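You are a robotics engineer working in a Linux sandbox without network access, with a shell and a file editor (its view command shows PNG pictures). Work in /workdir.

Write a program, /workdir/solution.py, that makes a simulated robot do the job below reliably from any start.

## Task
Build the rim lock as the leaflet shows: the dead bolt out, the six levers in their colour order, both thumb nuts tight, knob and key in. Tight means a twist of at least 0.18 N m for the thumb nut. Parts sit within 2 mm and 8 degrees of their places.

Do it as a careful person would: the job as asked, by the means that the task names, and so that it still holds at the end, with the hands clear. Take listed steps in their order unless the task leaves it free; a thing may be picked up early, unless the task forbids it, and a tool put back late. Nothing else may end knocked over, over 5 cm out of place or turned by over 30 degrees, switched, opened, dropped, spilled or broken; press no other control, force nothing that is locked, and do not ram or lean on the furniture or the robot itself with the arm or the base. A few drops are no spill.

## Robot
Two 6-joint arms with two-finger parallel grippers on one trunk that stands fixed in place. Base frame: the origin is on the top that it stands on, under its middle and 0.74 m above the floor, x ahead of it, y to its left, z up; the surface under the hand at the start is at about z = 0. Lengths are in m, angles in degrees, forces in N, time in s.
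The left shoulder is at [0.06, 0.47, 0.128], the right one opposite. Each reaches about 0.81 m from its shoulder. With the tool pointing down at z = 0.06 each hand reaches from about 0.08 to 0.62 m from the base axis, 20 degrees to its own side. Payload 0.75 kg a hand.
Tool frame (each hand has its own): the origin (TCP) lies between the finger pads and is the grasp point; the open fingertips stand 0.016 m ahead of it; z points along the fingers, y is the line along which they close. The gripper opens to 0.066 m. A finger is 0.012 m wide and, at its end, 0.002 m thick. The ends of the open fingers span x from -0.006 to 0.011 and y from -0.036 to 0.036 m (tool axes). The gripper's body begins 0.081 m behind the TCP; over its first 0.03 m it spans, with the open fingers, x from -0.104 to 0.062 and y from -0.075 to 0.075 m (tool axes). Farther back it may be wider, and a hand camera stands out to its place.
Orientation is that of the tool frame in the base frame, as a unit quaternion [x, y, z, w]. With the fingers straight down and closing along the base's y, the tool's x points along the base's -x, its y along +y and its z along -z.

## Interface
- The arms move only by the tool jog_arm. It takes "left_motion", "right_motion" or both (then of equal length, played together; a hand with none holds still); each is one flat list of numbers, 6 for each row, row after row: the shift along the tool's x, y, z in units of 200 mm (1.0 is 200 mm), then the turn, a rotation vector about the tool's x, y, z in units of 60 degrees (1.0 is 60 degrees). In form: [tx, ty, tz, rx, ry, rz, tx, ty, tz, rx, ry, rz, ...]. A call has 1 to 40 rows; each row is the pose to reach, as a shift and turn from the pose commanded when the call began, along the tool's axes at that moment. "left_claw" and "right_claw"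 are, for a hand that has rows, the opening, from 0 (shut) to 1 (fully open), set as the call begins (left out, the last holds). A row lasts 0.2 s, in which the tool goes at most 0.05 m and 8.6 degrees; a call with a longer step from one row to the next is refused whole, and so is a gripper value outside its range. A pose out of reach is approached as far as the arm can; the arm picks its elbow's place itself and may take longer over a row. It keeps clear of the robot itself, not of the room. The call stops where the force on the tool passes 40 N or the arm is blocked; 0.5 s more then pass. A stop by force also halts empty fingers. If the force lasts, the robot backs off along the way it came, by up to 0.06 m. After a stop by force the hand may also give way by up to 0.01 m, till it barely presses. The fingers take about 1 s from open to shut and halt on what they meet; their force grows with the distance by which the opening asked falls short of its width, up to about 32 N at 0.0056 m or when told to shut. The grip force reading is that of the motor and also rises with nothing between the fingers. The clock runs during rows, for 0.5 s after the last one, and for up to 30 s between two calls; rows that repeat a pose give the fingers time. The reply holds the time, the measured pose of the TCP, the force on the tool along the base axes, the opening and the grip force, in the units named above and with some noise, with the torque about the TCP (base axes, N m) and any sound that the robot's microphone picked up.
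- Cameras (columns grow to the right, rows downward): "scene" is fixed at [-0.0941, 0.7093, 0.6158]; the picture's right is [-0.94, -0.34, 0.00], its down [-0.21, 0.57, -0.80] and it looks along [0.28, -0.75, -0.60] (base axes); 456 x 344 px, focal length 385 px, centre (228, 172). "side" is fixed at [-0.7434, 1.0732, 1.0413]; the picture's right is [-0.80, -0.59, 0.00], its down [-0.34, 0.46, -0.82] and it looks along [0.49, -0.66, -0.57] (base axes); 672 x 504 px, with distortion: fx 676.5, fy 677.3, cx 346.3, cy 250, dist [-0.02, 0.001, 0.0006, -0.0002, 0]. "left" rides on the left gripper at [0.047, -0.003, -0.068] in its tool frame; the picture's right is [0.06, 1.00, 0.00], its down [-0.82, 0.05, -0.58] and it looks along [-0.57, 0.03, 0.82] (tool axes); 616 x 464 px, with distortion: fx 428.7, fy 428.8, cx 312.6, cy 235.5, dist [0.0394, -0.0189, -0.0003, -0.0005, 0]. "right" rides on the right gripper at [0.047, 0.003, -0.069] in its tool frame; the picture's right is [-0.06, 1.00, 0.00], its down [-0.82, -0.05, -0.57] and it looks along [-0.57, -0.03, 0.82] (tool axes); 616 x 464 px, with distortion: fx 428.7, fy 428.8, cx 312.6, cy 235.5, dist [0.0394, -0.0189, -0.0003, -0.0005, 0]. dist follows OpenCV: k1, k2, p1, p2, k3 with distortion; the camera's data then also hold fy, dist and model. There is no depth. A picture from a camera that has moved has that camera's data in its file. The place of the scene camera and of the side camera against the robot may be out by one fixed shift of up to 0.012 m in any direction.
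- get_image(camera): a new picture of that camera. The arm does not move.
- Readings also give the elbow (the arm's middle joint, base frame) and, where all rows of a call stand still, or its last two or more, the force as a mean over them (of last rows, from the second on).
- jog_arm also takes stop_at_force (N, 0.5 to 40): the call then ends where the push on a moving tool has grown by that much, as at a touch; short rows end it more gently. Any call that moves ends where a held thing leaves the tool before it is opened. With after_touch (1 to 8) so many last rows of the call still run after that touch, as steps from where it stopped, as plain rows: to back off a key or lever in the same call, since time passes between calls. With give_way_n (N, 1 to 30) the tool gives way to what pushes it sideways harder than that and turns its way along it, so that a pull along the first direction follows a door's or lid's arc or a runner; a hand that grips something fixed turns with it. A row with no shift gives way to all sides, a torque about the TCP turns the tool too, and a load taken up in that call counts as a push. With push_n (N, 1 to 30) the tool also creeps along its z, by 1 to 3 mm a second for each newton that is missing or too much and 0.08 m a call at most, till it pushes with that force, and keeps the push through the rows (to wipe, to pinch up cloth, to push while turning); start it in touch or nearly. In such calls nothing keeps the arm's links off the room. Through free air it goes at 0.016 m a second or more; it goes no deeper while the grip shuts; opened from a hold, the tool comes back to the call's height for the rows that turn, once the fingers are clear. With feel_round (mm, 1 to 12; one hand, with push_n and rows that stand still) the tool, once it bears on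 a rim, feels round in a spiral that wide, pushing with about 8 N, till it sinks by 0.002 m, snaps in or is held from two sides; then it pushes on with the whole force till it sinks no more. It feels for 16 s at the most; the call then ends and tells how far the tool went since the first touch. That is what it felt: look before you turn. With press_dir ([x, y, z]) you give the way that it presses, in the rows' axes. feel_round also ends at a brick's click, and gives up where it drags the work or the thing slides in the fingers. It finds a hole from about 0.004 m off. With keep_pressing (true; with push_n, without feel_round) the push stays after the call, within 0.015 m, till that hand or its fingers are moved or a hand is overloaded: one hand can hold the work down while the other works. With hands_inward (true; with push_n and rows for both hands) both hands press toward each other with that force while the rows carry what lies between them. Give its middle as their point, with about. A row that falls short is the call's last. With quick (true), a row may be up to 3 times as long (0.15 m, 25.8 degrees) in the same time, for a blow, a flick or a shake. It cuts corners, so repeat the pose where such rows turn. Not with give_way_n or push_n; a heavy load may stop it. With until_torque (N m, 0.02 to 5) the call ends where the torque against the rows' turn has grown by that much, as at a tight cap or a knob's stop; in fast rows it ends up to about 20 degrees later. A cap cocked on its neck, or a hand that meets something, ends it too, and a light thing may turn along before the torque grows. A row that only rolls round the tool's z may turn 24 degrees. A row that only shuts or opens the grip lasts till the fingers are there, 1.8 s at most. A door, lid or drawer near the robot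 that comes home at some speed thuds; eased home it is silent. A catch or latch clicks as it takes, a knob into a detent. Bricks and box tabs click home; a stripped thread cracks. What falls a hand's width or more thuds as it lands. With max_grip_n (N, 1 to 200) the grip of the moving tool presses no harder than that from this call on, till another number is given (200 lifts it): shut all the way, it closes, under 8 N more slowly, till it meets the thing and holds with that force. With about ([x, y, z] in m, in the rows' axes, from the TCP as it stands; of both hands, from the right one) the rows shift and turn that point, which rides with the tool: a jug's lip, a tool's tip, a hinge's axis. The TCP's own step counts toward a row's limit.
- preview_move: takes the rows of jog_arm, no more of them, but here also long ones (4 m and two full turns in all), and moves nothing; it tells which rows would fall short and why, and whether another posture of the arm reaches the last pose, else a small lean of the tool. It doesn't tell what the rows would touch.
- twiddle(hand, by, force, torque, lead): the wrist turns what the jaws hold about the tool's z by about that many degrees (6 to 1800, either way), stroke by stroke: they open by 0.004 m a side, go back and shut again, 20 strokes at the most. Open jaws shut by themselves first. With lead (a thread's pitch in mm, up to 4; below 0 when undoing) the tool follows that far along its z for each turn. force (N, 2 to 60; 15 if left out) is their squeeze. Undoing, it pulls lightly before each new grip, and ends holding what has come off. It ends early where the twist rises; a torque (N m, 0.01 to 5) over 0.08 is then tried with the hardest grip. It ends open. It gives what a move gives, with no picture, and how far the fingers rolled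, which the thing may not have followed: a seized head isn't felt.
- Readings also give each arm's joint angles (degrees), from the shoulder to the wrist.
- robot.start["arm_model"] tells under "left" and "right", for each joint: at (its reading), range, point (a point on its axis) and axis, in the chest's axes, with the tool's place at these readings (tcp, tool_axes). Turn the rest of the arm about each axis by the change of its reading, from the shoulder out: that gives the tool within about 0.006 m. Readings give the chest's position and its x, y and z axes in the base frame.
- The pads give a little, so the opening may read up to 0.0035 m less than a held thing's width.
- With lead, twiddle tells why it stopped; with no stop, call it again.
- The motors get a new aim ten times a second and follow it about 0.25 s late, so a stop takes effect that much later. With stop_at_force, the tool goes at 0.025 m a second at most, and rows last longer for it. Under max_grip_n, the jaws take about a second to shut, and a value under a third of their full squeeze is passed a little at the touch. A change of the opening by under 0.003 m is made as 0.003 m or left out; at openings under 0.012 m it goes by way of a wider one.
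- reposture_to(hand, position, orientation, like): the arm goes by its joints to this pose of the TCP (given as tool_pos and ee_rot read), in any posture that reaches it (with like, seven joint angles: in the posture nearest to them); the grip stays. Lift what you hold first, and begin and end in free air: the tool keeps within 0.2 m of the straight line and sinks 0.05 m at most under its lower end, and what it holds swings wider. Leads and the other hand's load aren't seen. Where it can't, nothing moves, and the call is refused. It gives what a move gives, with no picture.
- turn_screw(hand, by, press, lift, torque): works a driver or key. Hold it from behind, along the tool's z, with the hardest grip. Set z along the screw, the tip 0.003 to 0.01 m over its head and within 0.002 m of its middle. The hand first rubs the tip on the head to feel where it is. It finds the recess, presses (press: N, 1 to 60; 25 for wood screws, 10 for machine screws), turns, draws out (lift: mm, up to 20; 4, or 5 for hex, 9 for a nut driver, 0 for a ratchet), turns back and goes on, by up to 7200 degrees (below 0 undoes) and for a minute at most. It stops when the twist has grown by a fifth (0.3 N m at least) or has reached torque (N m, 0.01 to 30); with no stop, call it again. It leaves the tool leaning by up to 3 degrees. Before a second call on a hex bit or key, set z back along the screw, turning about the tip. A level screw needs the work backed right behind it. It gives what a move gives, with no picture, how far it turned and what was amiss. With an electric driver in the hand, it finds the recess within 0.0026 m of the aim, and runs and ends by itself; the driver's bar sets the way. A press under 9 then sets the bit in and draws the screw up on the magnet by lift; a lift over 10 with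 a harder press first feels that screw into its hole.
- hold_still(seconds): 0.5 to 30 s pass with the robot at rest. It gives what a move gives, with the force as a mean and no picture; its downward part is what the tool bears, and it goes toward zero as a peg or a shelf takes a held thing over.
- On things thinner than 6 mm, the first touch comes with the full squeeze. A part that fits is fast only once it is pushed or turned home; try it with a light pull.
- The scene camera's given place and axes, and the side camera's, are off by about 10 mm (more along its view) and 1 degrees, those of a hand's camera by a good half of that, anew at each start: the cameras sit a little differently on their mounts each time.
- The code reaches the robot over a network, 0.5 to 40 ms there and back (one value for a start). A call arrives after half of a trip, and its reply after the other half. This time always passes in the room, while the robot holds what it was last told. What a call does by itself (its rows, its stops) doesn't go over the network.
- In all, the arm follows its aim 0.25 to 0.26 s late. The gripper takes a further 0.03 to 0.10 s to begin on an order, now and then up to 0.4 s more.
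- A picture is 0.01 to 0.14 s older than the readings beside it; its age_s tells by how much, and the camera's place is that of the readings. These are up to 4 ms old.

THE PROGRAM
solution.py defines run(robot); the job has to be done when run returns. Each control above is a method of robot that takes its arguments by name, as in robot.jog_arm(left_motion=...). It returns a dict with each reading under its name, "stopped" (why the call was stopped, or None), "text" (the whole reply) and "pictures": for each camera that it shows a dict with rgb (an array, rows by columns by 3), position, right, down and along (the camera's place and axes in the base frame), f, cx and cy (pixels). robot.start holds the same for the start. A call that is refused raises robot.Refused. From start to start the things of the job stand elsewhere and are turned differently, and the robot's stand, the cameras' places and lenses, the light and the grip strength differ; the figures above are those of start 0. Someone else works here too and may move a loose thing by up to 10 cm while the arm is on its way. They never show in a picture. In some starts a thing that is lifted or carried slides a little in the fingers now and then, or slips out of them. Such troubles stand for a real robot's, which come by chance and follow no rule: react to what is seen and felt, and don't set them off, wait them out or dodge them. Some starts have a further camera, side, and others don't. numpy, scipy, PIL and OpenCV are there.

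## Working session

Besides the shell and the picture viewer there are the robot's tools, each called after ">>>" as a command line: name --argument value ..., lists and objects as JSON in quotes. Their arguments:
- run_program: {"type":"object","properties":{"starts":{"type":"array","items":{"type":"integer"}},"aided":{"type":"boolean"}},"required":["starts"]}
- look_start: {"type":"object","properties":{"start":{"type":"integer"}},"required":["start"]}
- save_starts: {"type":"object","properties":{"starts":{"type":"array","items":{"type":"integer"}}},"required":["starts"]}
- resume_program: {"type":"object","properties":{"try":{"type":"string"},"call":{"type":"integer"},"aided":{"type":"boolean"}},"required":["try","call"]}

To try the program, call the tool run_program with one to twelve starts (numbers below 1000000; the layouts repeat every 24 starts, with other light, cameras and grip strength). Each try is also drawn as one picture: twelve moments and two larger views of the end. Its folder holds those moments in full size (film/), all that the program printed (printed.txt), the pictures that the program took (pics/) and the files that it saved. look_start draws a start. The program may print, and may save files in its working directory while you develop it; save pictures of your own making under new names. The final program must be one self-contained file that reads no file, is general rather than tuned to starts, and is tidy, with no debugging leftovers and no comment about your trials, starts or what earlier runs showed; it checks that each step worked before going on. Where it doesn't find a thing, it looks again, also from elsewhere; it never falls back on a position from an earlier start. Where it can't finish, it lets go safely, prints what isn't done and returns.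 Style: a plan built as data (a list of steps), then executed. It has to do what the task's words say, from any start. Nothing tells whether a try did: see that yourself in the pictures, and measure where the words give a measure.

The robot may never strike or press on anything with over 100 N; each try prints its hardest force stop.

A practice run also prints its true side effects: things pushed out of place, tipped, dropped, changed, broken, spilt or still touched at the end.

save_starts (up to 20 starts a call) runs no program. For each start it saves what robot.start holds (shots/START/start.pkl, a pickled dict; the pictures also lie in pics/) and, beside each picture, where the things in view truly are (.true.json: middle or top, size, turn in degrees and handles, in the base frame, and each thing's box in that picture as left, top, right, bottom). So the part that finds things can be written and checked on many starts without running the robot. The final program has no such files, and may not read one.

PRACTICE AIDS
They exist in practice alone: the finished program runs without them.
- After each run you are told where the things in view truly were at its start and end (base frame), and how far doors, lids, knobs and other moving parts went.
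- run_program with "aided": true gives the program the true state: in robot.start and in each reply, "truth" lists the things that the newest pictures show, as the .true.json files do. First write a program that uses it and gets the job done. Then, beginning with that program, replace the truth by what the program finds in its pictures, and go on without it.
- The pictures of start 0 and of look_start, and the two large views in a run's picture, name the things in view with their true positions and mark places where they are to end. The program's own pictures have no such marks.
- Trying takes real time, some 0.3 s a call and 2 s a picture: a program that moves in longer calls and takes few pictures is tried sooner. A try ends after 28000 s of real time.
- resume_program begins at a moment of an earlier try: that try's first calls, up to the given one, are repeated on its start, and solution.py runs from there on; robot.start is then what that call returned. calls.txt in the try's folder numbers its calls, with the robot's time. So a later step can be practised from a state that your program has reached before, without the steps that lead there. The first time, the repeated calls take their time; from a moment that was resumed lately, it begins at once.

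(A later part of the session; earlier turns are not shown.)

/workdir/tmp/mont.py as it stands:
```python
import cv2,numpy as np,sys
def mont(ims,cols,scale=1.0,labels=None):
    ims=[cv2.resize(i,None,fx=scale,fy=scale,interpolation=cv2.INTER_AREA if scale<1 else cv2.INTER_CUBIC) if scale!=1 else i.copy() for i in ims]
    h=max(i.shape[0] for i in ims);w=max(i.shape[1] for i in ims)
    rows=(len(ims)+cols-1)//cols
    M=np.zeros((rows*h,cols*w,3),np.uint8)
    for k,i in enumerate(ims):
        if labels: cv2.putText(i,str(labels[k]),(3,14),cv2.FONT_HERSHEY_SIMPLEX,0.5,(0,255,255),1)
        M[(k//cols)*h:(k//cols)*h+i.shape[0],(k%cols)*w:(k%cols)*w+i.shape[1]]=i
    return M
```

>>> run_program --starts '[2001,2005,2010,2014,2015]'

```text
start 2001: the program ran to its end; ended at 1222 s after 722 calls; force stops 0; side effects: none; picture: runs/043_start2001/film.png
truly, at the start (base frame, m): dead bolt middle [0.057, -0.205, 0.031], turned -90.0 degrees; red-marked lever middle [0.106, 0.182, 0.021], turned -89.0 degrees; white-marked lever middle [0.047, 0.279, 0.021], turned -89.0 degrees; blue-marked lever middle [0.164, 0.182, 0.021], turned -89.0 degrees; black-marked lever middle [0.105, 0.279, 0.021], turned -89.0 degrees; green-marked lever middle [0.048, 0.181, 0.021], turned -89.0 degrees; purple-marked lever middle [0.163, 0.28, 0.021], turned -89.0 degrees; packing washer middle [0.175, -0.302, 0.022], turned -90.0 degrees; key bush middle [0.357, -0.279, 0.005], turned -178.0 degrees; latch bolt middle [0.113, -0.205, 0.029], turned -90.0 degrees; knob follower middle [-0.011, -0.211, 0.012], turned -64.0 degrees; latch spring middle [0.058, -0.311, 0.016], turned -180.0 degrees; rim lock cover middle [0.288, 0.239, 0.03], turned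 -80.0 degrees; door knob middle [0.239, -0.113, 0.013], turned -57.0 degrees; pipe key middle [0.175, -0.235, 0.042], turned -90.0 degrees; thumb nut middle [0.345, -0.007, 0.007], turned -105.0 degrees
truly, at the end (base frame, m): dead bolt middle [0.177, -0.025, 0.022], turned -89.0 degrees; red-marked lever middle [0.179, 0.006, 0.015], turned -89.0 degrees; white-marked lever middle [0.18, 0.005, 0.018], turned -88.0 degrees; blue-marked lever middle [0.179, 0.006, 0.02], turned -89.0 degrees; black-marked lever middle [0.178, 0.005, 0.022], turned -91.0 degrees; green-marked lever middle [0.178, 0.005, 0.025], turned -92.0 degrees; purple-marked lever middle [0.179, 0.005, 0.027], turned -89.0 degrees; packing washer middle [0.177, 0.025, 0.03], turned 122.0 degrees; key bush middle [0.153, -0.008, 0.016], turned -22.0 degrees; latch bolt middle [0.211, -0.039, 0.02], turned -89.0 degrees; knob follower middle [0.211, -0.013, 0.021], turned -84.0 degrees; latch spring middle [0.21, 0.022, 0.023], turned 0.0 degrees; rim lock cover middle [0.183, -0.01, 0.041], turned -89.0 degrees; door knob middle [0.211, -0.017, 0.048], turned -84.0 degrees; pipe key middle [0.153, -0.008, 0.05], turned -90.0 degrees; thumb nut middle [0.149, 0.038, 0.042], turned -104.0 degrees
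packing washer: the packing washer sat badly in the fingers
The lock is built.

start 2005: the program ran to its end; ended at 1338 s after 795 calls; force stops 0; side effects: none; picture: runs/043_start2005/film.png
truly, at the start (base frame, m): dead bolt middle [0.062, -0.213, 0.031], turned -89.0 degrees; red-marked lever middle [0.08, 0.197, 0.021], turned -96.0 degrees; white-marked lever middle [0.033, 0.3, 0.021], turned -96.0 degrees; blue-marked lever middle [0.137, 0.19, 0.021], turned -96.0 degrees; black-marked lever middle [0.09, 0.294, 0.021], turned -96.0 degrees; green-marked lever middle [0.022, 0.203, 0.021], turned -96.0 degrees; purple-marked lever middle [0.148, 0.288, 0.021], turned -96.0 degrees; packing washer middle [0.181, -0.308, 0.022], turned -89.0 degrees; latch bolt middle [0.118, -0.213, 0.029], turned -89.0 degrees; knob follower middle [0.335, -0.207, 0.012], turned -56.0 degrees; latch spring middle [0.063, -0.319, 0.016], turned -179.0 degrees; rim lock cover middle [0.306, 0.23, 0.03], turned -81.0 degrees; door knob middle [0.345, -0.333, 0.034], turned -11.0 degrees; pipe key middle [0.18, -0.241, 0.042], turned -89.0 degrees; thumb nut middle [0.299, -0.107, 0.007], turned -164.0 degrees; thumb nut middle [0.29, -0.025, 0.007], turned -50.0 degrees
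truly, at the end (base frame, m): dead bolt middle [0.177, -0.024, 0.022], turned -90.0 degrees; red-marked lever middle [0.18, 0.006, 0.015], turned -88.0 degrees; white-marked lever middle [0.18, 0.006, 0.018], turned -88.0 degrees; blue-marked lever middle [0.179, 0.006, 0.02], turned -90.0 degrees; black-marked lever middle [0.179, 0.006, 0.022], turned -90.0 degrees; green-marked lever middle [0.179, 0.006, 0.025], turned -90.0 degrees; purple-marked lever middle [0.179, 0.006, 0.027], turned -90.0 degrees; packing washer middle [0.177, 0.025, 0.03], turned -77.0 degrees; latch bolt middle [0.211, -0.039, 0.02], turned -90.0 degrees; knob follower middle [0.211, -0.014, 0.021], turned -92.0 degrees; latch spring middle [0.211, 0.021, 0.023], turned 1.0 degrees; rim lock cover middle [0.183, -0.01, 0.041], turned -91.0 degrees; door knob middle [0.211, -0.017, 0.048], turned -2.0 degrees; pipe key middle [0.153, -0.007, 0.05], turned -90.0 degrees; thumb nut middle [0.15, 0.039, 0.042], turned -16.0 degrees; thumb nut middle [0.15, -0.056, 0.042], turned -58.0 degrees
cover: the arm was stopped: stopped in row 6 (left hand): the held thing left the tool; the commanded pose is now the measured one
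The lock is built.

start 2010: the program ran to its end; ended at 3446 s after 1266 calls; force stops 7, the hardest at 50 N; side effects: none; picture: runs/043_start2010/film.png
truly, at the start (base frame, m): dead bolt middle [0.058, -0.214, 0.031], turned -90.0 degrees; red-marked lever middle [0.099, 0.198, 0.021], turned -92.0 degrees; white-marked lever middle [0.045, 0.298, 0.021], turned -92.0 degrees; blue-marked lever middle [0.157, 0.196, 0.021], turned -92.0 degrees; black-marked lever middle [0.103, 0.296, 0.021], turned -92.0 degrees; green-marked lever middle [0.041, 0.2, 0.021], turned -92.0 degrees; purple-marked lever middle [0.161, 0.294, 0.021], turned -92.0 degrees; packing washer middle [0.177, -0.31, 0.022], turned -90.0 degrees; key bush middle [0.28, 0.023, 0.005], turned -21.0 degrees; latch bolt middle [0.114, -0.214, 0.029], turned -90.0 degrees; knob follower middle [0.108, -0.057, 0.012], turned 134.0 degrees; latch spring middle [0.059, -0.32, 0.016], turned -180.0 degrees; rim lock cover middle [0.276, 0.184, 0.03], turned -94.0 degrees; door knob middle [0.345, -0.052, 0.034], turned -166.0 degrees; pipe key middle [0.176, -0.243, 0.042], turned -90.0 degrees; thumb nut middle [0.231, -0.204, 0.007], turned -152.0 degrees
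truly, at the end (base frame, m): dead bolt middle [0.166, -0.013, 0.026], turned -97.0 degrees; red-marked lever middle [0.172, 0.017, 0.022], turned -96.0 degrees; white-marked lever middle [0.172, 0.017, 0.025], turned -96.0 degrees; blue-marked lever middle [0.171, 0.017, 0.027], turned -98.0 degrees; black-marked lever middle [0.171, 0.017, 0.029], turned -98.0 degrees; green-marked lever middle [0.171, 0.017, 0.032], turned -98.0 degrees; purple-marked lever middle [0.172, 0.016, 0.034], turned -98.0 degrees; packing washer middle [0.172, 0.036, 0.039], turned -75.0 degrees; key bush middle [0.144, 0.007, 0.022], turned 43.0 degrees; latch bolt middle [0.198, -0.031, 0.023], turned -97.0 degrees; knob follower middle [0.201, -0.006, 0.025], turned -102.0 degrees; latch spring middle [0.205, 0.028, 0.031], turned 154.0 degrees; rim lock cover middle [0.174, 0.001, 0.047], turned -97.0 degrees; door knob middle [0.345, -0.052, 0.034], turned -166.0 degrees; pipe key middle [0.22, -0.193, 0.015], turned -49.0 degrees; thumb nut middle [0.147, 0.051, 0.052], turned -139.0 degrees
latch: the arm was stopped: stopped in row 5 (right hand): the held thing left the tool; the commanded pose is now the measured one
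latch: the arm was stopped: stopped in row 2 (right hand): the force on the tool passed its limit at 47 N (the readings are from after the stop); the commanded pose is now the measured one
latch: the arm was stopped: stopped in row 3 (right hand): the force on the tool passed its limit at 41 N (the readings are from after the stop); the commanded pose is now the measured one
latch: the arm was stopped: stopped in row 3 (right hand): the force on the tool passed its limit at 41 N (the readings are from after the stop); the commanded pose is now the measured one
latch: the arm was stopped: stopped in row 2 (right hand): the force on the tool passed its limit at 44 N (the readings are from after the stop); the commanded pose is now the measured one
latch: there is no way to take the latch
latch: there is no way to take the latch
latch: there is no way to take the latch
latch: there is no way to take the latch
latch: the arm was stopped: stopped in row 3 (right hand): the force on the tool passed its limit at 42 N (the readings are from after the stop); the commanded pose is now the measured one
thumb nut: the arm was stopped: stopped in row 6 (left hand): the held thing left the tool; the commanded pose is now the measured one
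key: the key is not where it was
key: the arm was stopped: stopped in row 5 (right hand): the held thing left the tool; the commanded pose is now the measured one
key: there is no way to take the key
key: there is no way to take the key
key: the arm was stopped: stopped in row 4 (right hand): the force on the tool passed its limit at 40 N (the readings are from after the stop); the commanded pose is now the measured one
key: the arm was stopped: stopped in row 5 (left hand): the force on the tool passed its limit at 50 N (the readings are from after the stop); the commanded pose is now the measured one
key: the key is not where it was
key: the arm was stopped: stopped in row 8 (left hand): the held thing left the tool; the commanded pose is now the measured one
key: the key is not where it was
key: the key is not where it was
key: the key is not where it was
key: there is no way to take the key
Stopped: the key could not be fitted. Not done: key, knob.

start 2014: the program ran to its end; ended at 1214 s after 689 calls; force stops 0; side effects: none; picture: runs/043_start2014/film.png
truly, at the start (base frame, m): dead bolt middle [0.274, 0.229, 0.031], turned 103.0 degrees; red-marked lever middle [0.214, -0.206, 0.021], turned 79.0 degrees; white-marked lever middle [0.253, -0.313, 0.021], turned 79.0 degrees; blue-marked lever middle [0.157, -0.195, 0.021], turned 79.0 degrees; black-marked lever middle [0.196, -0.302, 0.021], turned 79.0 degrees; green-marked lever middle [0.271, -0.217, 0.021], turned 79.0 degrees; purple-marked lever middle [0.139, -0.291, 0.021], turned 79.0 degrees; packing washer middle [0.137, 0.297, 0.022], turned 103.0 degrees; key bush middle [-0.079, -0.021, 0.005], turned 50.0 degrees; latch bolt middle [0.219, 0.217, 0.029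], turned 103.0 degrees; knob follower middle [0.068, 0.275, 0.012], turned 139.0 degrees; latch spring middle [0.249, 0.332, 0.016], turned 13.0 degrees; rim lock cover middle [0.018, -0.197, 0.03], turned 82.0 degrees; door knob middle [-0.035, 0.272, 0.034], turned -150.0 degrees; pipe key middle [0.152, 0.232, 0.042], turned 103.0 degrees; thumb nut middle [0.244, 0.083, 0.007], turned -42.0 degrees
truly, at the end (base frame, m): dead bolt middle [0.122, 0.027, 0.022], turned 90.0 degrees; red-marked lever middle [0.12, -0.004, 0.015], turned 92.0 degrees; white-marked lever middle [0.12, -0.004, 0.018], turned 92.0 degrees; blue-marked lever middle [0.12, -0.004, 0.02], turned 92.0 degrees; black-marked lever middle [0.12, -0.004, 0.022], turned 92.0 degrees; green-marked lever middle [0.12, -0.004, 0.025], turned 91.0 degrees; purple-marked lever middle [0.12, -0.004, 0.027], turned 90.0 degrees; packing washer middle [0.123, -0.023, 0.03], turned 85.0 degrees; key bush middle [0.147, 0.009, 0.016], turned 156.0 degrees; latch bolt middle [0.089, 0.04, 0.02], turned 90.0 degrees; knob follower middle [0.088, 0.015, 0.021], turned 90.0 degrees; latch spring middle [0.089, -0.02, 0.024], turned -179.0 degrees; rim lock cover middle [0.116, 0.011, 0.041], turned 90.0 degrees; door knob middle [0.088, 0.018, 0.048], turned -90.0 degrees; pipe key middle [0.147, 0.009, 0.05], turned 90.0 degrees; thumb nut middle [0.15, 0.057, 0.042], turned -103.0 degrees
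The lock is built.

start 2015: the program ran to its end; ended at 1210 s after 607 calls; force stops 1, the hardest at 57 N; side effects: none; picture: runs/043_start2015/film.png
truly, at the start (base frame, m): dead bolt middle [0.03, -0.208, 0.031], turned -91.0 degrees; red-marked lever middle [0.084, 0.194, 0.021], turned -103.0 degrees; white-marked lever middle [0.05, 0.303, 0.021], turned -103.0 degrees; blue-marked lever middle [0.14, 0.181, 0.021], turned -103.0 degrees; black-marked lever middle [0.106, 0.29, 0.021], turned -103.0 degrees; green-marked lever middle [0.027, 0.207, 0.021], turned -103.0 degrees; purple-marked lever middle [0.163, 0.276, 0.021], turned -103.0 degrees; packing washer middle [0.146, -0.307, 0.022], turned -91.0 degrees; key bush middle [0.324, -0.168, 0.007], turned 90.0 degrees; latch bolt middle [0.086, -0.21, 0.029], turned -91.0 degrees; knob follower middle [0.238, -0.387, 0.012], turned -13.0 degrees; latch spring middle [0.029, -0.314, 0.016], turned 179.0 degrees; rim lock cover middle [0.295, 0.213, 0.03], turned -83.0 degrees; door knob middle [0.341, 0.056, 0.034], turned 146.0 degrees; pipe key middle [0.147, -0.24, 0.042], turned -91.0 degrees; thumb nut middle [0.235, -0.166, 0.007], turned 89.0 degrees
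truly, at the end (base frame, m): dead bolt middle [0.285, -0.058, 0.027], turned 7.0 degrees; red-marked lever middle [0.254, -0.061, 0.023], turned 6.0 degrees; white-marked lever middle [0.254, -0.061, 0.025], turned 6.0 degrees; blue-marked lever middle [0.254, -0.061, 0.027], turned 6.0 degrees; black-marked lever middle [0.255, -0.06, 0.03], turned 8.0 degrees; green-marked lever middle [0.255, -0.06, 0.032], turned 8.0 degrees; purple-marked lever middle [0.255, -0.06, 0.035], turned 8.0 degrees; packing washer middle [0.237, -0.065, 0.039], turned 30.0 degrees; key bush middle [0.27, -0.085, 0.022], turned 31.0 degrees; latch bolt middle [0.294, -0.024, 0.024], turned 9.0 degrees; knob follower middle [0.238, -0.387, 0.012], turned -13.0 degrees; latch spring middle [0.327, -0.096, 0.004], turned 179.0 degrees; rim lock cover middle [0.295, 0.213, 0.03], turned -83.0 degrees; door knob middle [0.341, 0.056, 0.034], turned 146.0 degrees; pipe key middle [0.148, -0.24, 0.042], turned -91.0 degrees; thumb nut middle [0.235, -0.166, 0.007], turned 89.0 degrees
dead bolt: the arm was stopped: stopped in row 4 (right hand): the held thing left the tool; the commanded pose is now the measured one
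latch spring: the latch spring sat badly in the fingers
latch spring: the fingers did not get to the latch spring
latch spring: the latch spring is not where it was
latch spring: the fingers did not close on the latch spring as they should
latch spring: the fingers did not close on the latch spring as they should
latch spring: the fingers did not close on the latch spring as they should
latch spring: the latch spring is not where it was
latch spring: the fingers did not close on the latch spring as they should
latch spring: the latch spring is not where it was
latch spring: the arm was stopped: stopped in row 7 (right hand): the force on the tool passed its limit at 57 N (the readings are from after the stop); the commanded pose is now the measured one
latch spring: the latch spring slipped
latch spring: the latch spring is not where it was
Stopped: the latch spring could not be fitted. Not done: latch spring, latch, follower, latch, dead bolt, cover, thumb nut, thumb nut, key, knob.
```

```bash
cd /workdir; cp -r runs/043_start2010 runs/043_start2015 keep/; df -h . | tail -1; head -5 runs/043_start2015/calls.txt; cat dev/mont.py dev/rel.py; ls runs/043_start2015/pics | grep png | sed 's/.png//' | tr '\n' ' '
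```

```text
/dev/vda        252G  4.2G   78G   6% /
1 6.4 s reposture_to
2 12.3 s reposture_to
3 15.1 s jog_arm
4 18.8 s jog_arm
5 18.9 s get_image
import sys,glob,cv2,numpy as np
run=sys.argv[1];ims=[]
for k in sys.argv[2:]:
    f=glob.glob(f'/workdir/runs/{run}/pics/{int(k):03d}_*.png')[0];im=cv2.imread(f);im=cv2.resize(im,(462,348),interpolation=cv2.INTER_AREA)
    cv2.putText(im,f.split('/')[-1],(5,20),0,0.7,(0,255,255),2);ims.append(im)
n=3 if len(ims)>4 else 2
while len(ims)%n: ims.append(ims[0]*0)
cv2.imwrite('/workdir/tmp/a.png',np.vstack([np.hstack(ims[i:i+n]) for i in range(0,len(ims),n)]))
# rel.py RUN part idx...  : pose of a part against the case in pictures of a clean run
exec(open('/workdir/dev/data.py').read())
import sys
run,name=sys.argv[1:3];flip=False
K=kinds();step=[s for s in PLAN if s.name==name and isinstance(s,FitStep)][0]
seat=step.seat if step.on=='case' else [s for s in PLAN if s.name==step.on and isinstance(s,FitStep)][0].seat@step.seat
ims=[]
for k in sys.argv[3:]:
    f=glob.glob(f'/workdir/runs/{run}/pics/{int(k):03d}_*.png')[0];p=json.load(open(f[:-3]+'json'));p['rgb']=cv2.imread(f)[:,:,::-1].copy()
    pic=Picture(p);cam=pose(np.array([p['right'],p['down'],p['along']]).T,np.array(p['position'])*1000);cam=from_step(to_step(cam))
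    best=None
    for C in (at(183,-10,CASE_HEIGHT)@rz(-90),at(117,10,CASE_HEIGHT)@rz(90)):
      for dz in (-8,0,8):
       for a in (-4,0,4):
        M=inv(cam)@raised(C,dz)@rz(a);sh=case_shape()
        for _,m in pic.slide(sh,M,70,[],3):
            ft=pic.fit(sh,m,spread(10,10,10,4,4,4),[],reach=12)
            if best is None or ft.score>best.score: best=ft
      if best.score>.3: break
    sh=K[name].shape;M=best.place@seat
    fs=[pic.fit(sh,m,spread(3,3,3,5,5,5),[],reach=12) for a in (-4,0,4) for z in (0,3) for _,m in pic.slide(sh,M@at(0,0,z)@rz(a),20,[],2)]
    ft=max(fs,key=lambda f:f.score)
    print(k,round(best.score,2),round(ft.score,2),to_step(inv(M)@ft.place).round(1))
000_left 000_right 000_scene 000_side 008_left 010_left 014_left 016_left 019_left 021_left 024_left 026_left 029_left 034_right 037_right 041_right 043_right 046_right 048_right 051_right 053_right 056_right 059_right 061_right 064_right 066_right 069_right 071_right 076_left 079_left 081_left 083_left 086_left 093_right 109_right 113_left 117_right 121_right 129_right 143_right 146_right 150_left 159_left 180_left 184_left 192_left 209_left 212_left 223_left 236_left 239_left 248_left 258_left 262_left 270_left 286_left 289_left 300_left 314_left 318_right 321_right 324_right 330_right 343_right 346_right 349_right 359_right 373_right 376_right 384_right 395_right 398_right 406_right 420_right 422_right 425_right 433_right 434_right 446_right 448_right 450_right 454_right 456_right 459_left 462_right 464_right 468_left 472_right 488_right 491_left 494_right 499_left 504_left 507_right 511_left 523_left 526_right 529_right 545_right 548_left 552_right 565_right 568_left 571_left 577_right 580_left 585_right 596_right 599_left 603_right 608_right 612_right 615_right 635_right 643_right 645_right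 649_left 654_right 
```

View /workdir/runs/043_start2015/film.png

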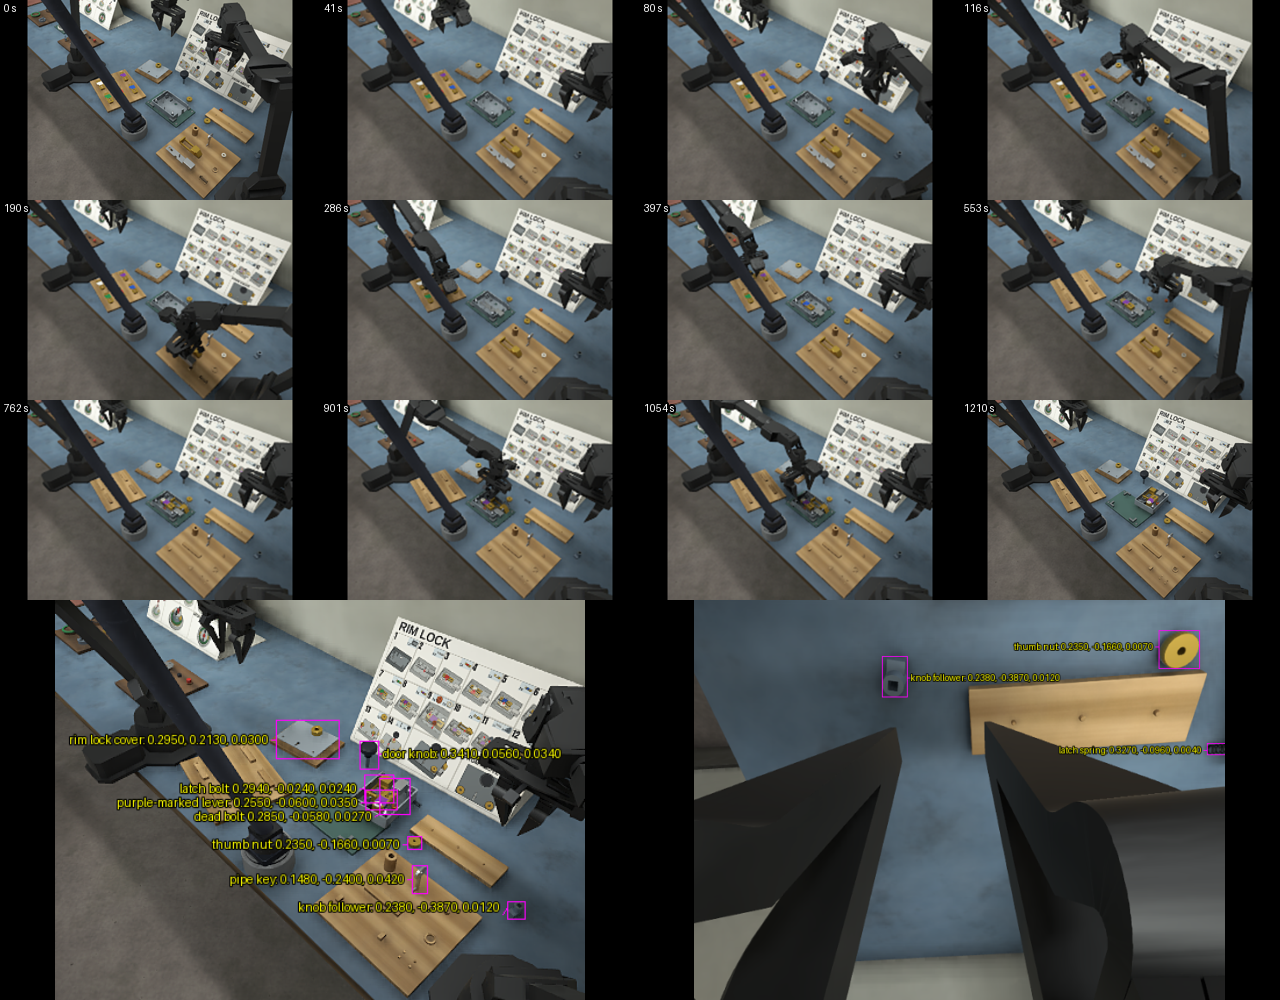

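```bash
cd /workdir && python3 dev/mont.py 043_start2015 425 433 434 446 448 450 454 456 459 462 464 472; cat src/70_bench* | grep -v "^ *note(" | sed -n 1,400p
```

```text
# ---------------------------------------------------------------- the bench

SURVEY = [((170, 20), 90, -12, 310), ((170, 0), 0, 5, 290), ((170, 0), 190, 0, 300), ((340, 130), 150, -10, 320),
          ((370, 380), 120, -20, 330), ((260, 330), 160, -20, 330), ((220, 230), 80, -15, 320),
          ((40, 150), 30, -20, 330), ((70, 290), -20, -22, 330)]  # left hand: aim, azimuth, pitch, distance
CASE_VIEWS = [(90, 10, 220), (150, 0, 230), (130, -25, 200), (60, -20, 190), (30, -10, 230), (-30, 0, 250)]
TABLE_GRID = [(x, y * (-1) ** k, 0) for k, x in enumerate((10, 150, 290, 420)) for y in range(-450, 451, 150)]
HOMES = {"dead bolt": at(-35.1, -56, 8), "latch": at(-34.2, 0, 8), "key": at(-5.2, 62, 0),
         "packing washer": at(61.8, 62, 8), "latch spring": at(71, -56, 4.5)}
AT_HOME = spread(1.5, 1.5, 0.5, 0.4, 0.4, 2)
CASE_STOREYS = 12, 24, 37  # heights at which a stray part may lie in or on the case
Match = collections.namedtuple("Match", "kind place cov merit evidence witnesses")


def level(place, height):
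    return at(*place[:2, 3], height) @ rz(heading(place))


def covers(thing, point):
    """Whether a point is over a level thing."""
    return np.all(np.abs(apply(inv(thing.place), point)[:2]) < thing.shape.hull[:, :2].max(axis=0))


class Bench:
    """Finds out where things are, and keeps the arms calibrated against those that are fixed."""

    def __init__(self, rig, names):
        self.rig, self.sightings, self.grey, self.duds = rig, [], {}, []
        table = kinds()
        self.parts = [Part(name, table[name]) for name in names]
        self.case, self.easel = Thing("case", jig_shape().add(case_shape())), Thing("leaflet", leaflet_shape())
        self.jig, self.case.seat = Thing("jig", jig_shape()), np.eye(4)
        self.boards = [Thing("parts board", parts_board_shape()), Thing("lever board", board_shape(218.7, 178.9)),
                       Thing("cover block", board_shape(150, 110)), Thing("peg strip", strip_shape())]
        self.holders = [Thing("holders", shape) for shape in holder_shapes()]
        rig.things += [self.case, self.jig, self.easel, *self.boards, *self.parts, *self.holders]

    def named(self, name):
        return [thing for thing in (self.case, *self.parts) if thing.name.endswith(name)]

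    def lock(self):
        """The case and what has been fitted to it."""
        return [thing for thing in self.rig.things if thing.seat is not None]

    def survey(self):
        rig = self.rig
        for arm in rig.arms:
            rig.find_camera(arm, View(rig.robot.start["pictures"][arm.side], arm))
            arm.take_aim()
        views = self.find_fixtures()
        rig.cruise = CRUISE + 25
        for arm in rig.arms[::-1]:
            side = np.sign(SHOULDER[arm.side][1])
            for azimuth, pitch, distance in CASE_VIEWS:
                view = rig.look(self.case.place[:3, 3] - [0, 0, 12], distance, [arm], [azimuth * side], [pitch])
                if view:
                    self.sight(view, self.case, self.case.shape, spread(3, 3, 3, 1, 1, 1))
                    views.append(view)
        self.jig.place, self.case.shape = self.case.place, case_shape()
        for holder, board in zip(self.holders, self.boards):
            holder.place = board.place
        self.house(views)
        self.search([part for part in self.parts if part.place is None], views)
        rig.cruise = CRUISE

    def sweep_room(self, shift=(0, 0)):
        views = []
        for arm in self.rig.arms:
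            side = np.sign(SHOULDER[arm.side][1])
            views += [self.rig.look((x + shift[0], y * side + shift[1], 0), distance, [arm], [azimuth * side], [pitch])
                      for (x, y), azimuth, pitch, distance in SURVEY]
        return [view for view in views if view]

    def find_fixtures(self):
        """Looks round, from other places if need be, for the case and the boards; returns the views."""
        for shift in ((0, 0), (35, -40), (-25, 40)):
            views = self.sweep_room(shift)
            for view in views:
                self.rig.find_camera(view.arm, view)
            try:
                self.find_case(views)
                self.find_boards(views)
                return views
            except Snag as snag:
                print(f"survey: {snag}")
                self.sightings, self.grey = [], {}
                for thing in (self.case, *self.boards):
                    thing.place = None
                for arm in self.rig.arms:
                    arm.offsets = np.zeros(15)
        raise Lost("the case and the boards were not found")

    def take_in(self, view, thing, fit, weight=1.0):
        in_hand = view.arm.camera @ fit.place
        self.sightings.append((view.arm, view.q, thing, in_hand, weight * with_slack(fit.info, in_hand)))
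        calibrate(self.rig.arms, list({sighting[2]: 0 for sighting in self.sightings}), self.sightings)

    def sight(self, view, thing, shape, cov, weight=1.0):
        blockers = view.blockers(self.rig.standing(thing, *self.parts))
        if view.shows(shape, thing.place, blockers) > 0.3:
            fit = view.locate(shape, thing.place, cov, blockers)
            if fit.score > 0.45:
                self.take_in(view, thing, fit, weight)

    def find_case(self, views):
        shape = self.case.shape
        for view in views:
            if view.arm in self.grey:
                self.sight(view, self.case, shape, spread(8, 8, 8, 3, 3, 3))
                continue
            middle = view.ground(view.centre - [0, 70], CASE_HEIGHT)
            fit = view.hunt(shape, [at(*middle) @ spin for spin in spins(6)], 100, 2.5, spread(10, 10, 10, 4, 4, 4),
                            self.rig.standing(self.case))
            if fit.score > 0.45 and view.share(shape, fit) > 0.5:
                self.grey[view.arm] = view.tint(apply(view.camera @ fit.place @ at(0, 0, FLOOR),
                                                      np.c_[rectangle(-40, 40, -25, 25), np.zeros(4)]))
                if self.case.place is None:
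                    self.case.place = level(view.camera @ fit.place, CASE_HEIGHT)
                self.take_in(view, self.case, fit)
        if len(self.grey) < 2:
            raise Snag("the case was not seen by both hands")

    def find_board(self, chart, views, board, homes):
        """Finds a board by its outline, and tells which way round it lies by the parts that it carries."""
        load, places = Shape(), []
        for part, home in homes:
            load.add(part.shape, home)
        laden = Shape().add(board.shape).add(load)
        for _, place in chart.sweep(board.shape, [at(*chart.centre) @ spin for spin in spins(3)], 400, keep=1):
            if len(places) < 4 and all(np.linalg.norm((place - other)[:2, 3]) > 15 for other in places):
                places += [place, place @ rz(180)]

        def merit(place):
            near = [(view, view.blockers(self.rig.standing(*self.parts))) for view in views]
            fits = [view.fit(laden, inv(view.camera) @ place, spread(3, 3, 2, .5, .5, 2), blockers, 9)
                    for view, blockers in near if view.shows(board.shape, place, blockers) > 0.3]
            return sum(fit.score * fit.count for fit in fits) / (1 + sum(fit.count for fit in fits))
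        place = max(places, key=merit)
        if merit(place) < 0.3:
            raise Snag(f"the {board.name} was not found")
        board.place = place
        for view in views:
            # a board's edges are blunt, and say less than the parts on it
            self.sight(view, board, board.shape, spread(3, 3, 1, .3, .3, 1.5), weight=0.01)
            if homes:
                self.sight(view, board, load, spread(3, 3, 2, .5, .5, 1.5), weight=0.5)

    def find_boards(self, views):
        """The boards, and the leaflet, which faces the case."""
        chart = Chart(views, (180, 0, BOARD_HEIGHT), 520, 3, self.rig.standing(), bold=3)
        for board, homes in self.homes(self.named("lever")):
            self.find_board(chart, views, board, homes)
        behind = level(self.case.place @ at(0, 250, 0), 0)
        chart = Chart(views, behind[:3, 3], 400, 3, self.rig.standing(), bold=3)
        self.easel.place = chart.sweep(leaflet_shape(10), [behind @ rz(a) for a in np.arange(-30, 30, 1.5)], 160)[0][1]

    def homes(self, levers):
        return zip(self.boards, [[(self.named(name)[0], home) for name, home in HOMES.items()],
                                 list(zip(levers, LEVER_HOMES)), [(self.named("cover")[0], at(0, 0, 10))], []])

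    def house(self, views):
        """Puts down the parts that have a home as lying there; each is looked at again before it is taken."""
        for board, homes in self.homes(self.by_colour(views, self.named("lever"))):
            for part, home in homes:
                part.place, part.cov, part.sure = board.place @ home, AT_HOME, True

    def tint(self, views, kind, place):
        """The colour of a part's patch against that of the case, in each view that shows it."""
        patch = apply(place, kind.patch)
        return [view.tint(patch) - self.grey[view.arm] for view in views
                if view.clear(apply(inv(view.camera), patch), view.blockers([])).mean() > 0.7]

    def by_colour(self, views, levers):
        """The levers in the order of their homes."""
        tints = np.array([np.mean(self.tint(views, levers[0].kind, self.boards[1].place @ home) or [np.zeros(3)], axis=0)
                          for home in LEVER_HOMES])
        return min(itertools.permutations(levers),
                   key=lambda order: np.sum((tints - [lever.kind.tint for lever in order]) ** 2))

    def likeness(self, views, kind, place):
        """How well the colour at a place fits a kind, from 0 to 1."""
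        misses = [(tint - kind.tint) / (0.15, 0.3, 0.9) for tint in self.tint(views, kind, place)]
        return max([1 / (1 + 0.1 * (miss @ miss) ** 2) for miss in misses], default=0.5)

    def support(self, point):
        """The height of the table or the board under a point."""
        return BOARD_HEIGHT * any(covers(board, point) for board in self.boards)

    def bed(self, part):
        """Lets a part that seems to float or to be sunk a little rest on what is under it, level if it nearly is."""
        place, middle = part.place, at(*part.kind.middle)
        hull = apply(place, part.shape.hull)
        floor = self.support(hull.mean(axis=0))
        floor = min(0, floor, 1.7 * floor, key=lambda height: abs(hull[:, 2].min() - height))
        if abs(hull[:, 2].min() - floor) < 3.5:
            if min(lean(place), 180 - lean(place)) < min(7, 250 / part.kind.size):
                place = at(*(place @ middle)[:3, 3]) @ rz(heading(place)) @ rx(180 * (lean(place) > 90)) @ inv(middle)
                part.cov = carry(middle) @ spread(1, 1, 0.5, 0.3, 0.3, 2) @ carry(middle).T
            place = raised(place, floor - apply(place, part.shape.hull)[:, 2].min())
        if part.kind.round:
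            spin = rz(np.degrees(np.arctan2(place[2, 1], place[2, 0])))
            place, part.cov = place @ spin, carry(inv(spin)) @ part.cov @ carry(inv(spin)).T
        part.place = place

    def guesses(self, view, pixel, kind, rest, known):
        """The best fits of a kind that lies in a given way at a spot in a view, for each height that it may lie at."""
        turns = [turned @ at(*-kind.middle) for turned in rest.turns(kind.size)]
        heights = [-apply(turned, kind.shape.hull)[:, 2].min() for turned in turns]
        floors = [1.2 * self.support(view.ground(pixel, heights[0] + BOARD_HEIGHT))]
        floors += [z for z in CASE_STOREYS if covers(self.jig, view.ground(pixel, heights[0] + z))]
        for floor in floors:
            places = [at(*view.ground(pixel, floor + height)) @ turned for turned, height in zip(turns, heights)]
            distance = np.linalg.norm(apply(places[0], kind.middle) - view.camera[:3, 3])
            yield view.hunt(kind.shape, places, 6 + 0.45 * kind.size, max(1.3 * distance / view.focal[0], kind.size / 70),
                            spread(3, 3, 3, 6, 6, 6), known, tries=2)

    def afloat(self, kind, place, known):
        """How far a part at this place would be from resting on anything, or inside the robot's stand."""
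        hull = apply(place, kind.shape.hull)
        low = hull[hull[:, 2].argmin()]
        gaps = [abs(low[2] - height) for height in (0, self.support(low), self.support(hull.mean(axis=0)))]
        if low[2] > self.support(low) + 3:
            gaps += [max(0, thing.shape.gap(kind.shape, inv(thing.place) @ place)) for thing in known]
        return max(min(gaps), -known[0].shape.gap(kind.shape, place) - 2)

    def confirm(self, views, kind, place, rest, known):
        """The best match for a guess or for a turn that looks much like it."""
        return max((self.refine(views, kind, place @ spin, rest, known) for spin in (np.eye(4), *kind.lookalikes)),
                   key=lambda match: match.merit)

    def refine(self, views, kind, place, rest, known):
        """Refines a guess in all views that show it."""
        axes = carry(at(*kind.middle)) @ carry(pose(inv(place), (0, 0, 0)))
        cov = axes @ spread(5, 5, 5, *[10 if rest.leaning else 3] * 2, 10) @ axes.T
        sights = [(view, view.blockers(known)) for view in views]
        sights = [(view, blockers) for view, blockers in sights if view.shows(kind.shape, place, blockers) > 0.5]
        for _ in range(2):
            rows, cov = [(0.2, 0.3, 0)], cov + spread(1, 1, 1, 1, 1, 3)
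            for view, blockers in sights:
                *belief, fit = view.observe(kind.shape, place, cov + spread(.4, .4, .4, .2, .2, .2), blockers)
                nearness = (330 / np.linalg.norm(fit.place[:3, 3])) ** 3
                rows.append((nearness, fit.score * fit.distinct, fit.evidence * fit.distinct))
                if fit.score > 0.35:
                    place, cov = belief
        weights, scores, evidence = np.array(rows).T
        likely = self.likeness(views, kind, place) / (1 + (self.afloat(kind, place, known) / (12 if rest.leaning else 8)) ** 2)
        witnesses = np.sum(scores[1:] > 0.9 * kind.plain)
        merit = likely * (weights @ scores) / weights.sum() * (1 if witnesses > 1 else 0.85)
        return Match(kind, place, cov, merit, likely * (weights @ evidence) * (0.8 if rest.leaning else 1), witnesses)

    def identify(self, views, view, pixel, kind, known):
        """The best match for a kind at a spot in one of the views, or None; it leans only if nothing else fits well."""
        found = []
        for leans in (False, True):
            for rest in (rest for rest in kind.rests if rest.leaning == leans):
                for fit in self.guesses(view, pixel, kind, rest, known):
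                    likeness = self.likeness([view], kind, view.camera @ fit.place) * fit.distinct
                    found.append((fit.evidence * likeness, fit.score * likeness, view.camera @ fit.place, rest))
            if not 0.15 < max(merit for _, merit, _, _ in found) < 0.75:
                break
        found = sorted([guess for guess in found if guess[1] > 0.2], key=lambda guess: -guess[0])
        views = sorted(views, key=lambda other: other is not view)
        matches = [self.confirm(views, kind, place, rest, known)
                   for evidence, _, place, rest in found[:6] if evidence > 0.6 * found[0][0]]
        return max(matches, key=lambda match: match.evidence, default=None)

    def search(self, parts, views, hint=None):
        """Finds these parts among the spots that nothing known explains; those that are not found lose their places."""
        known = self.rig.standing(*parts)
        matches = [self.confirm(views, part.kind, part.place, Rest(), known) for part in parts if part.place is not None]
        supports = self.boards + self.holders + ([] if hint is None else [self.jig] + self.lock())
        spots = [(*spot, view) for view in views for spot in view.spots(known, supports)]
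        if hint is not None:
            spots = [(strength / (60 + away), pixel, view) for strength, pixel, view in spots
                     if (away := np.linalg.norm(view.ground(pixel, hint[2]) - hint)) < 180]
            spots += [(np.inf, view.project(apply(inv(view.camera), hint)), view) for view in views]
        goes = 24 if hint is None else 12
        for strength, pixel, view in sorted(spots, key=lambda spot: -spot[0]):
            lead = 0.1 if strength < np.inf else 0.25
            sure = [part for part, match in self.assign(parts, matches).items() if match.merit > part.kind.plain + lead]
            if goes and view.clear(apply(inv(view.camera), view.ground(pixel[None])), view.blockers(sure, 8)[1:])[0]:
                kinds_left, goes = {part.kind: 0 for part in parts if part not in sure}, goes - 1
                matches += filter(None, [self.identify(views, view, pixel, kind, known + sure) for kind in kinds_left])
        return self.assign(parts, matches)

    def assign(self, parts, matches):
        """Gives the parts the best matches that overlap neither each other nor a part of the same kind."""
        placed = {}
        for part in parts:
            part.place = None
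        for match in sorted(matches, key=lambda match: -match.merit):
            wanted = [part for part in parts if part.kind is match.kind and part.place is None]
            rivals = [part for part in self.parts if part in placed or part.kind is match.kind and part.place is not None]
            free = all(part.shape.gap(match.kind.shape, inv(part.place) @ match.place) > -3 for part in rivals)
            point = apply(match.place, match.kind.middle)
            dud = any(kind is match.kind and np.linalg.norm(point - spot) < 12 for kind, spot in self.duds)
            near = np.all(np.abs(point[:2] - (150, 0)) < (400, 540))
            if match.merit > 0.12 + match.kind.plain / 3 and wanted and free and near and not dud:
                wanted[0].place, wanted[0].cov, placed[wanted[0]] = match.place, match.cov, match
        return placed

    def inspect(self, part):
        """Looks at a part from close by and from several sides; tells whether it is there."""
        point, views = apply(part.place, part.kind.middle), []
        for witnesses in (2, 2, 2, 1):
            views += filter(None, [self.rig.look(point, 130 + part.kind.size, unlike=views)])
            match = len(views) > 1 and self.search([part], views, point).get(part)
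            if match:
                aimed, point = point, apply(part.place, part.kind.middle)
                if match.merit > part.kind.plain and match.witnesses >= witnesses and np.linalg.norm(point - aimed) < 50:
                    self.bed(part)
                    return True
        part.place = None
        return False

    def ever_wider(self, hints):
        """Views of the likely points, then of the room, then of all the table; each lot with its point."""
        for hint in hints:
            views = []
            for _ in range(3):
                views += filter(None, [self.rig.look(hint, 250, unlike=views)])
            yield views, hint
        yield self.sweep_room((20, 20)), None
        yield list(filter(None, [self.rig.look(point, 250) for point in TABLE_GRID])), None

    def find(self, part):
        """Finds a part where it was last seen, else round about there, else on the case, else anywhere."""
        hints, self.duds = [] if part.place is None else [apply(part.place, part.kind.middle)], []
        if hints and self.inspect(part):
            return
        for views, hint in self.ever_wider(hints + [self.case.place[:3, 3] - (0, 0, 10)]):
            for _ in range(3):
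                self.search([other for other in self.parts if other.place is None], views, hint)
                if part.place is None:
                    break
                point = apply(part.place, part.kind.middle)
                if self.inspect(part):
                    return
                self.duds.append((part.kind, point))
        raise Lost(f"the {part.name} was not found")
```

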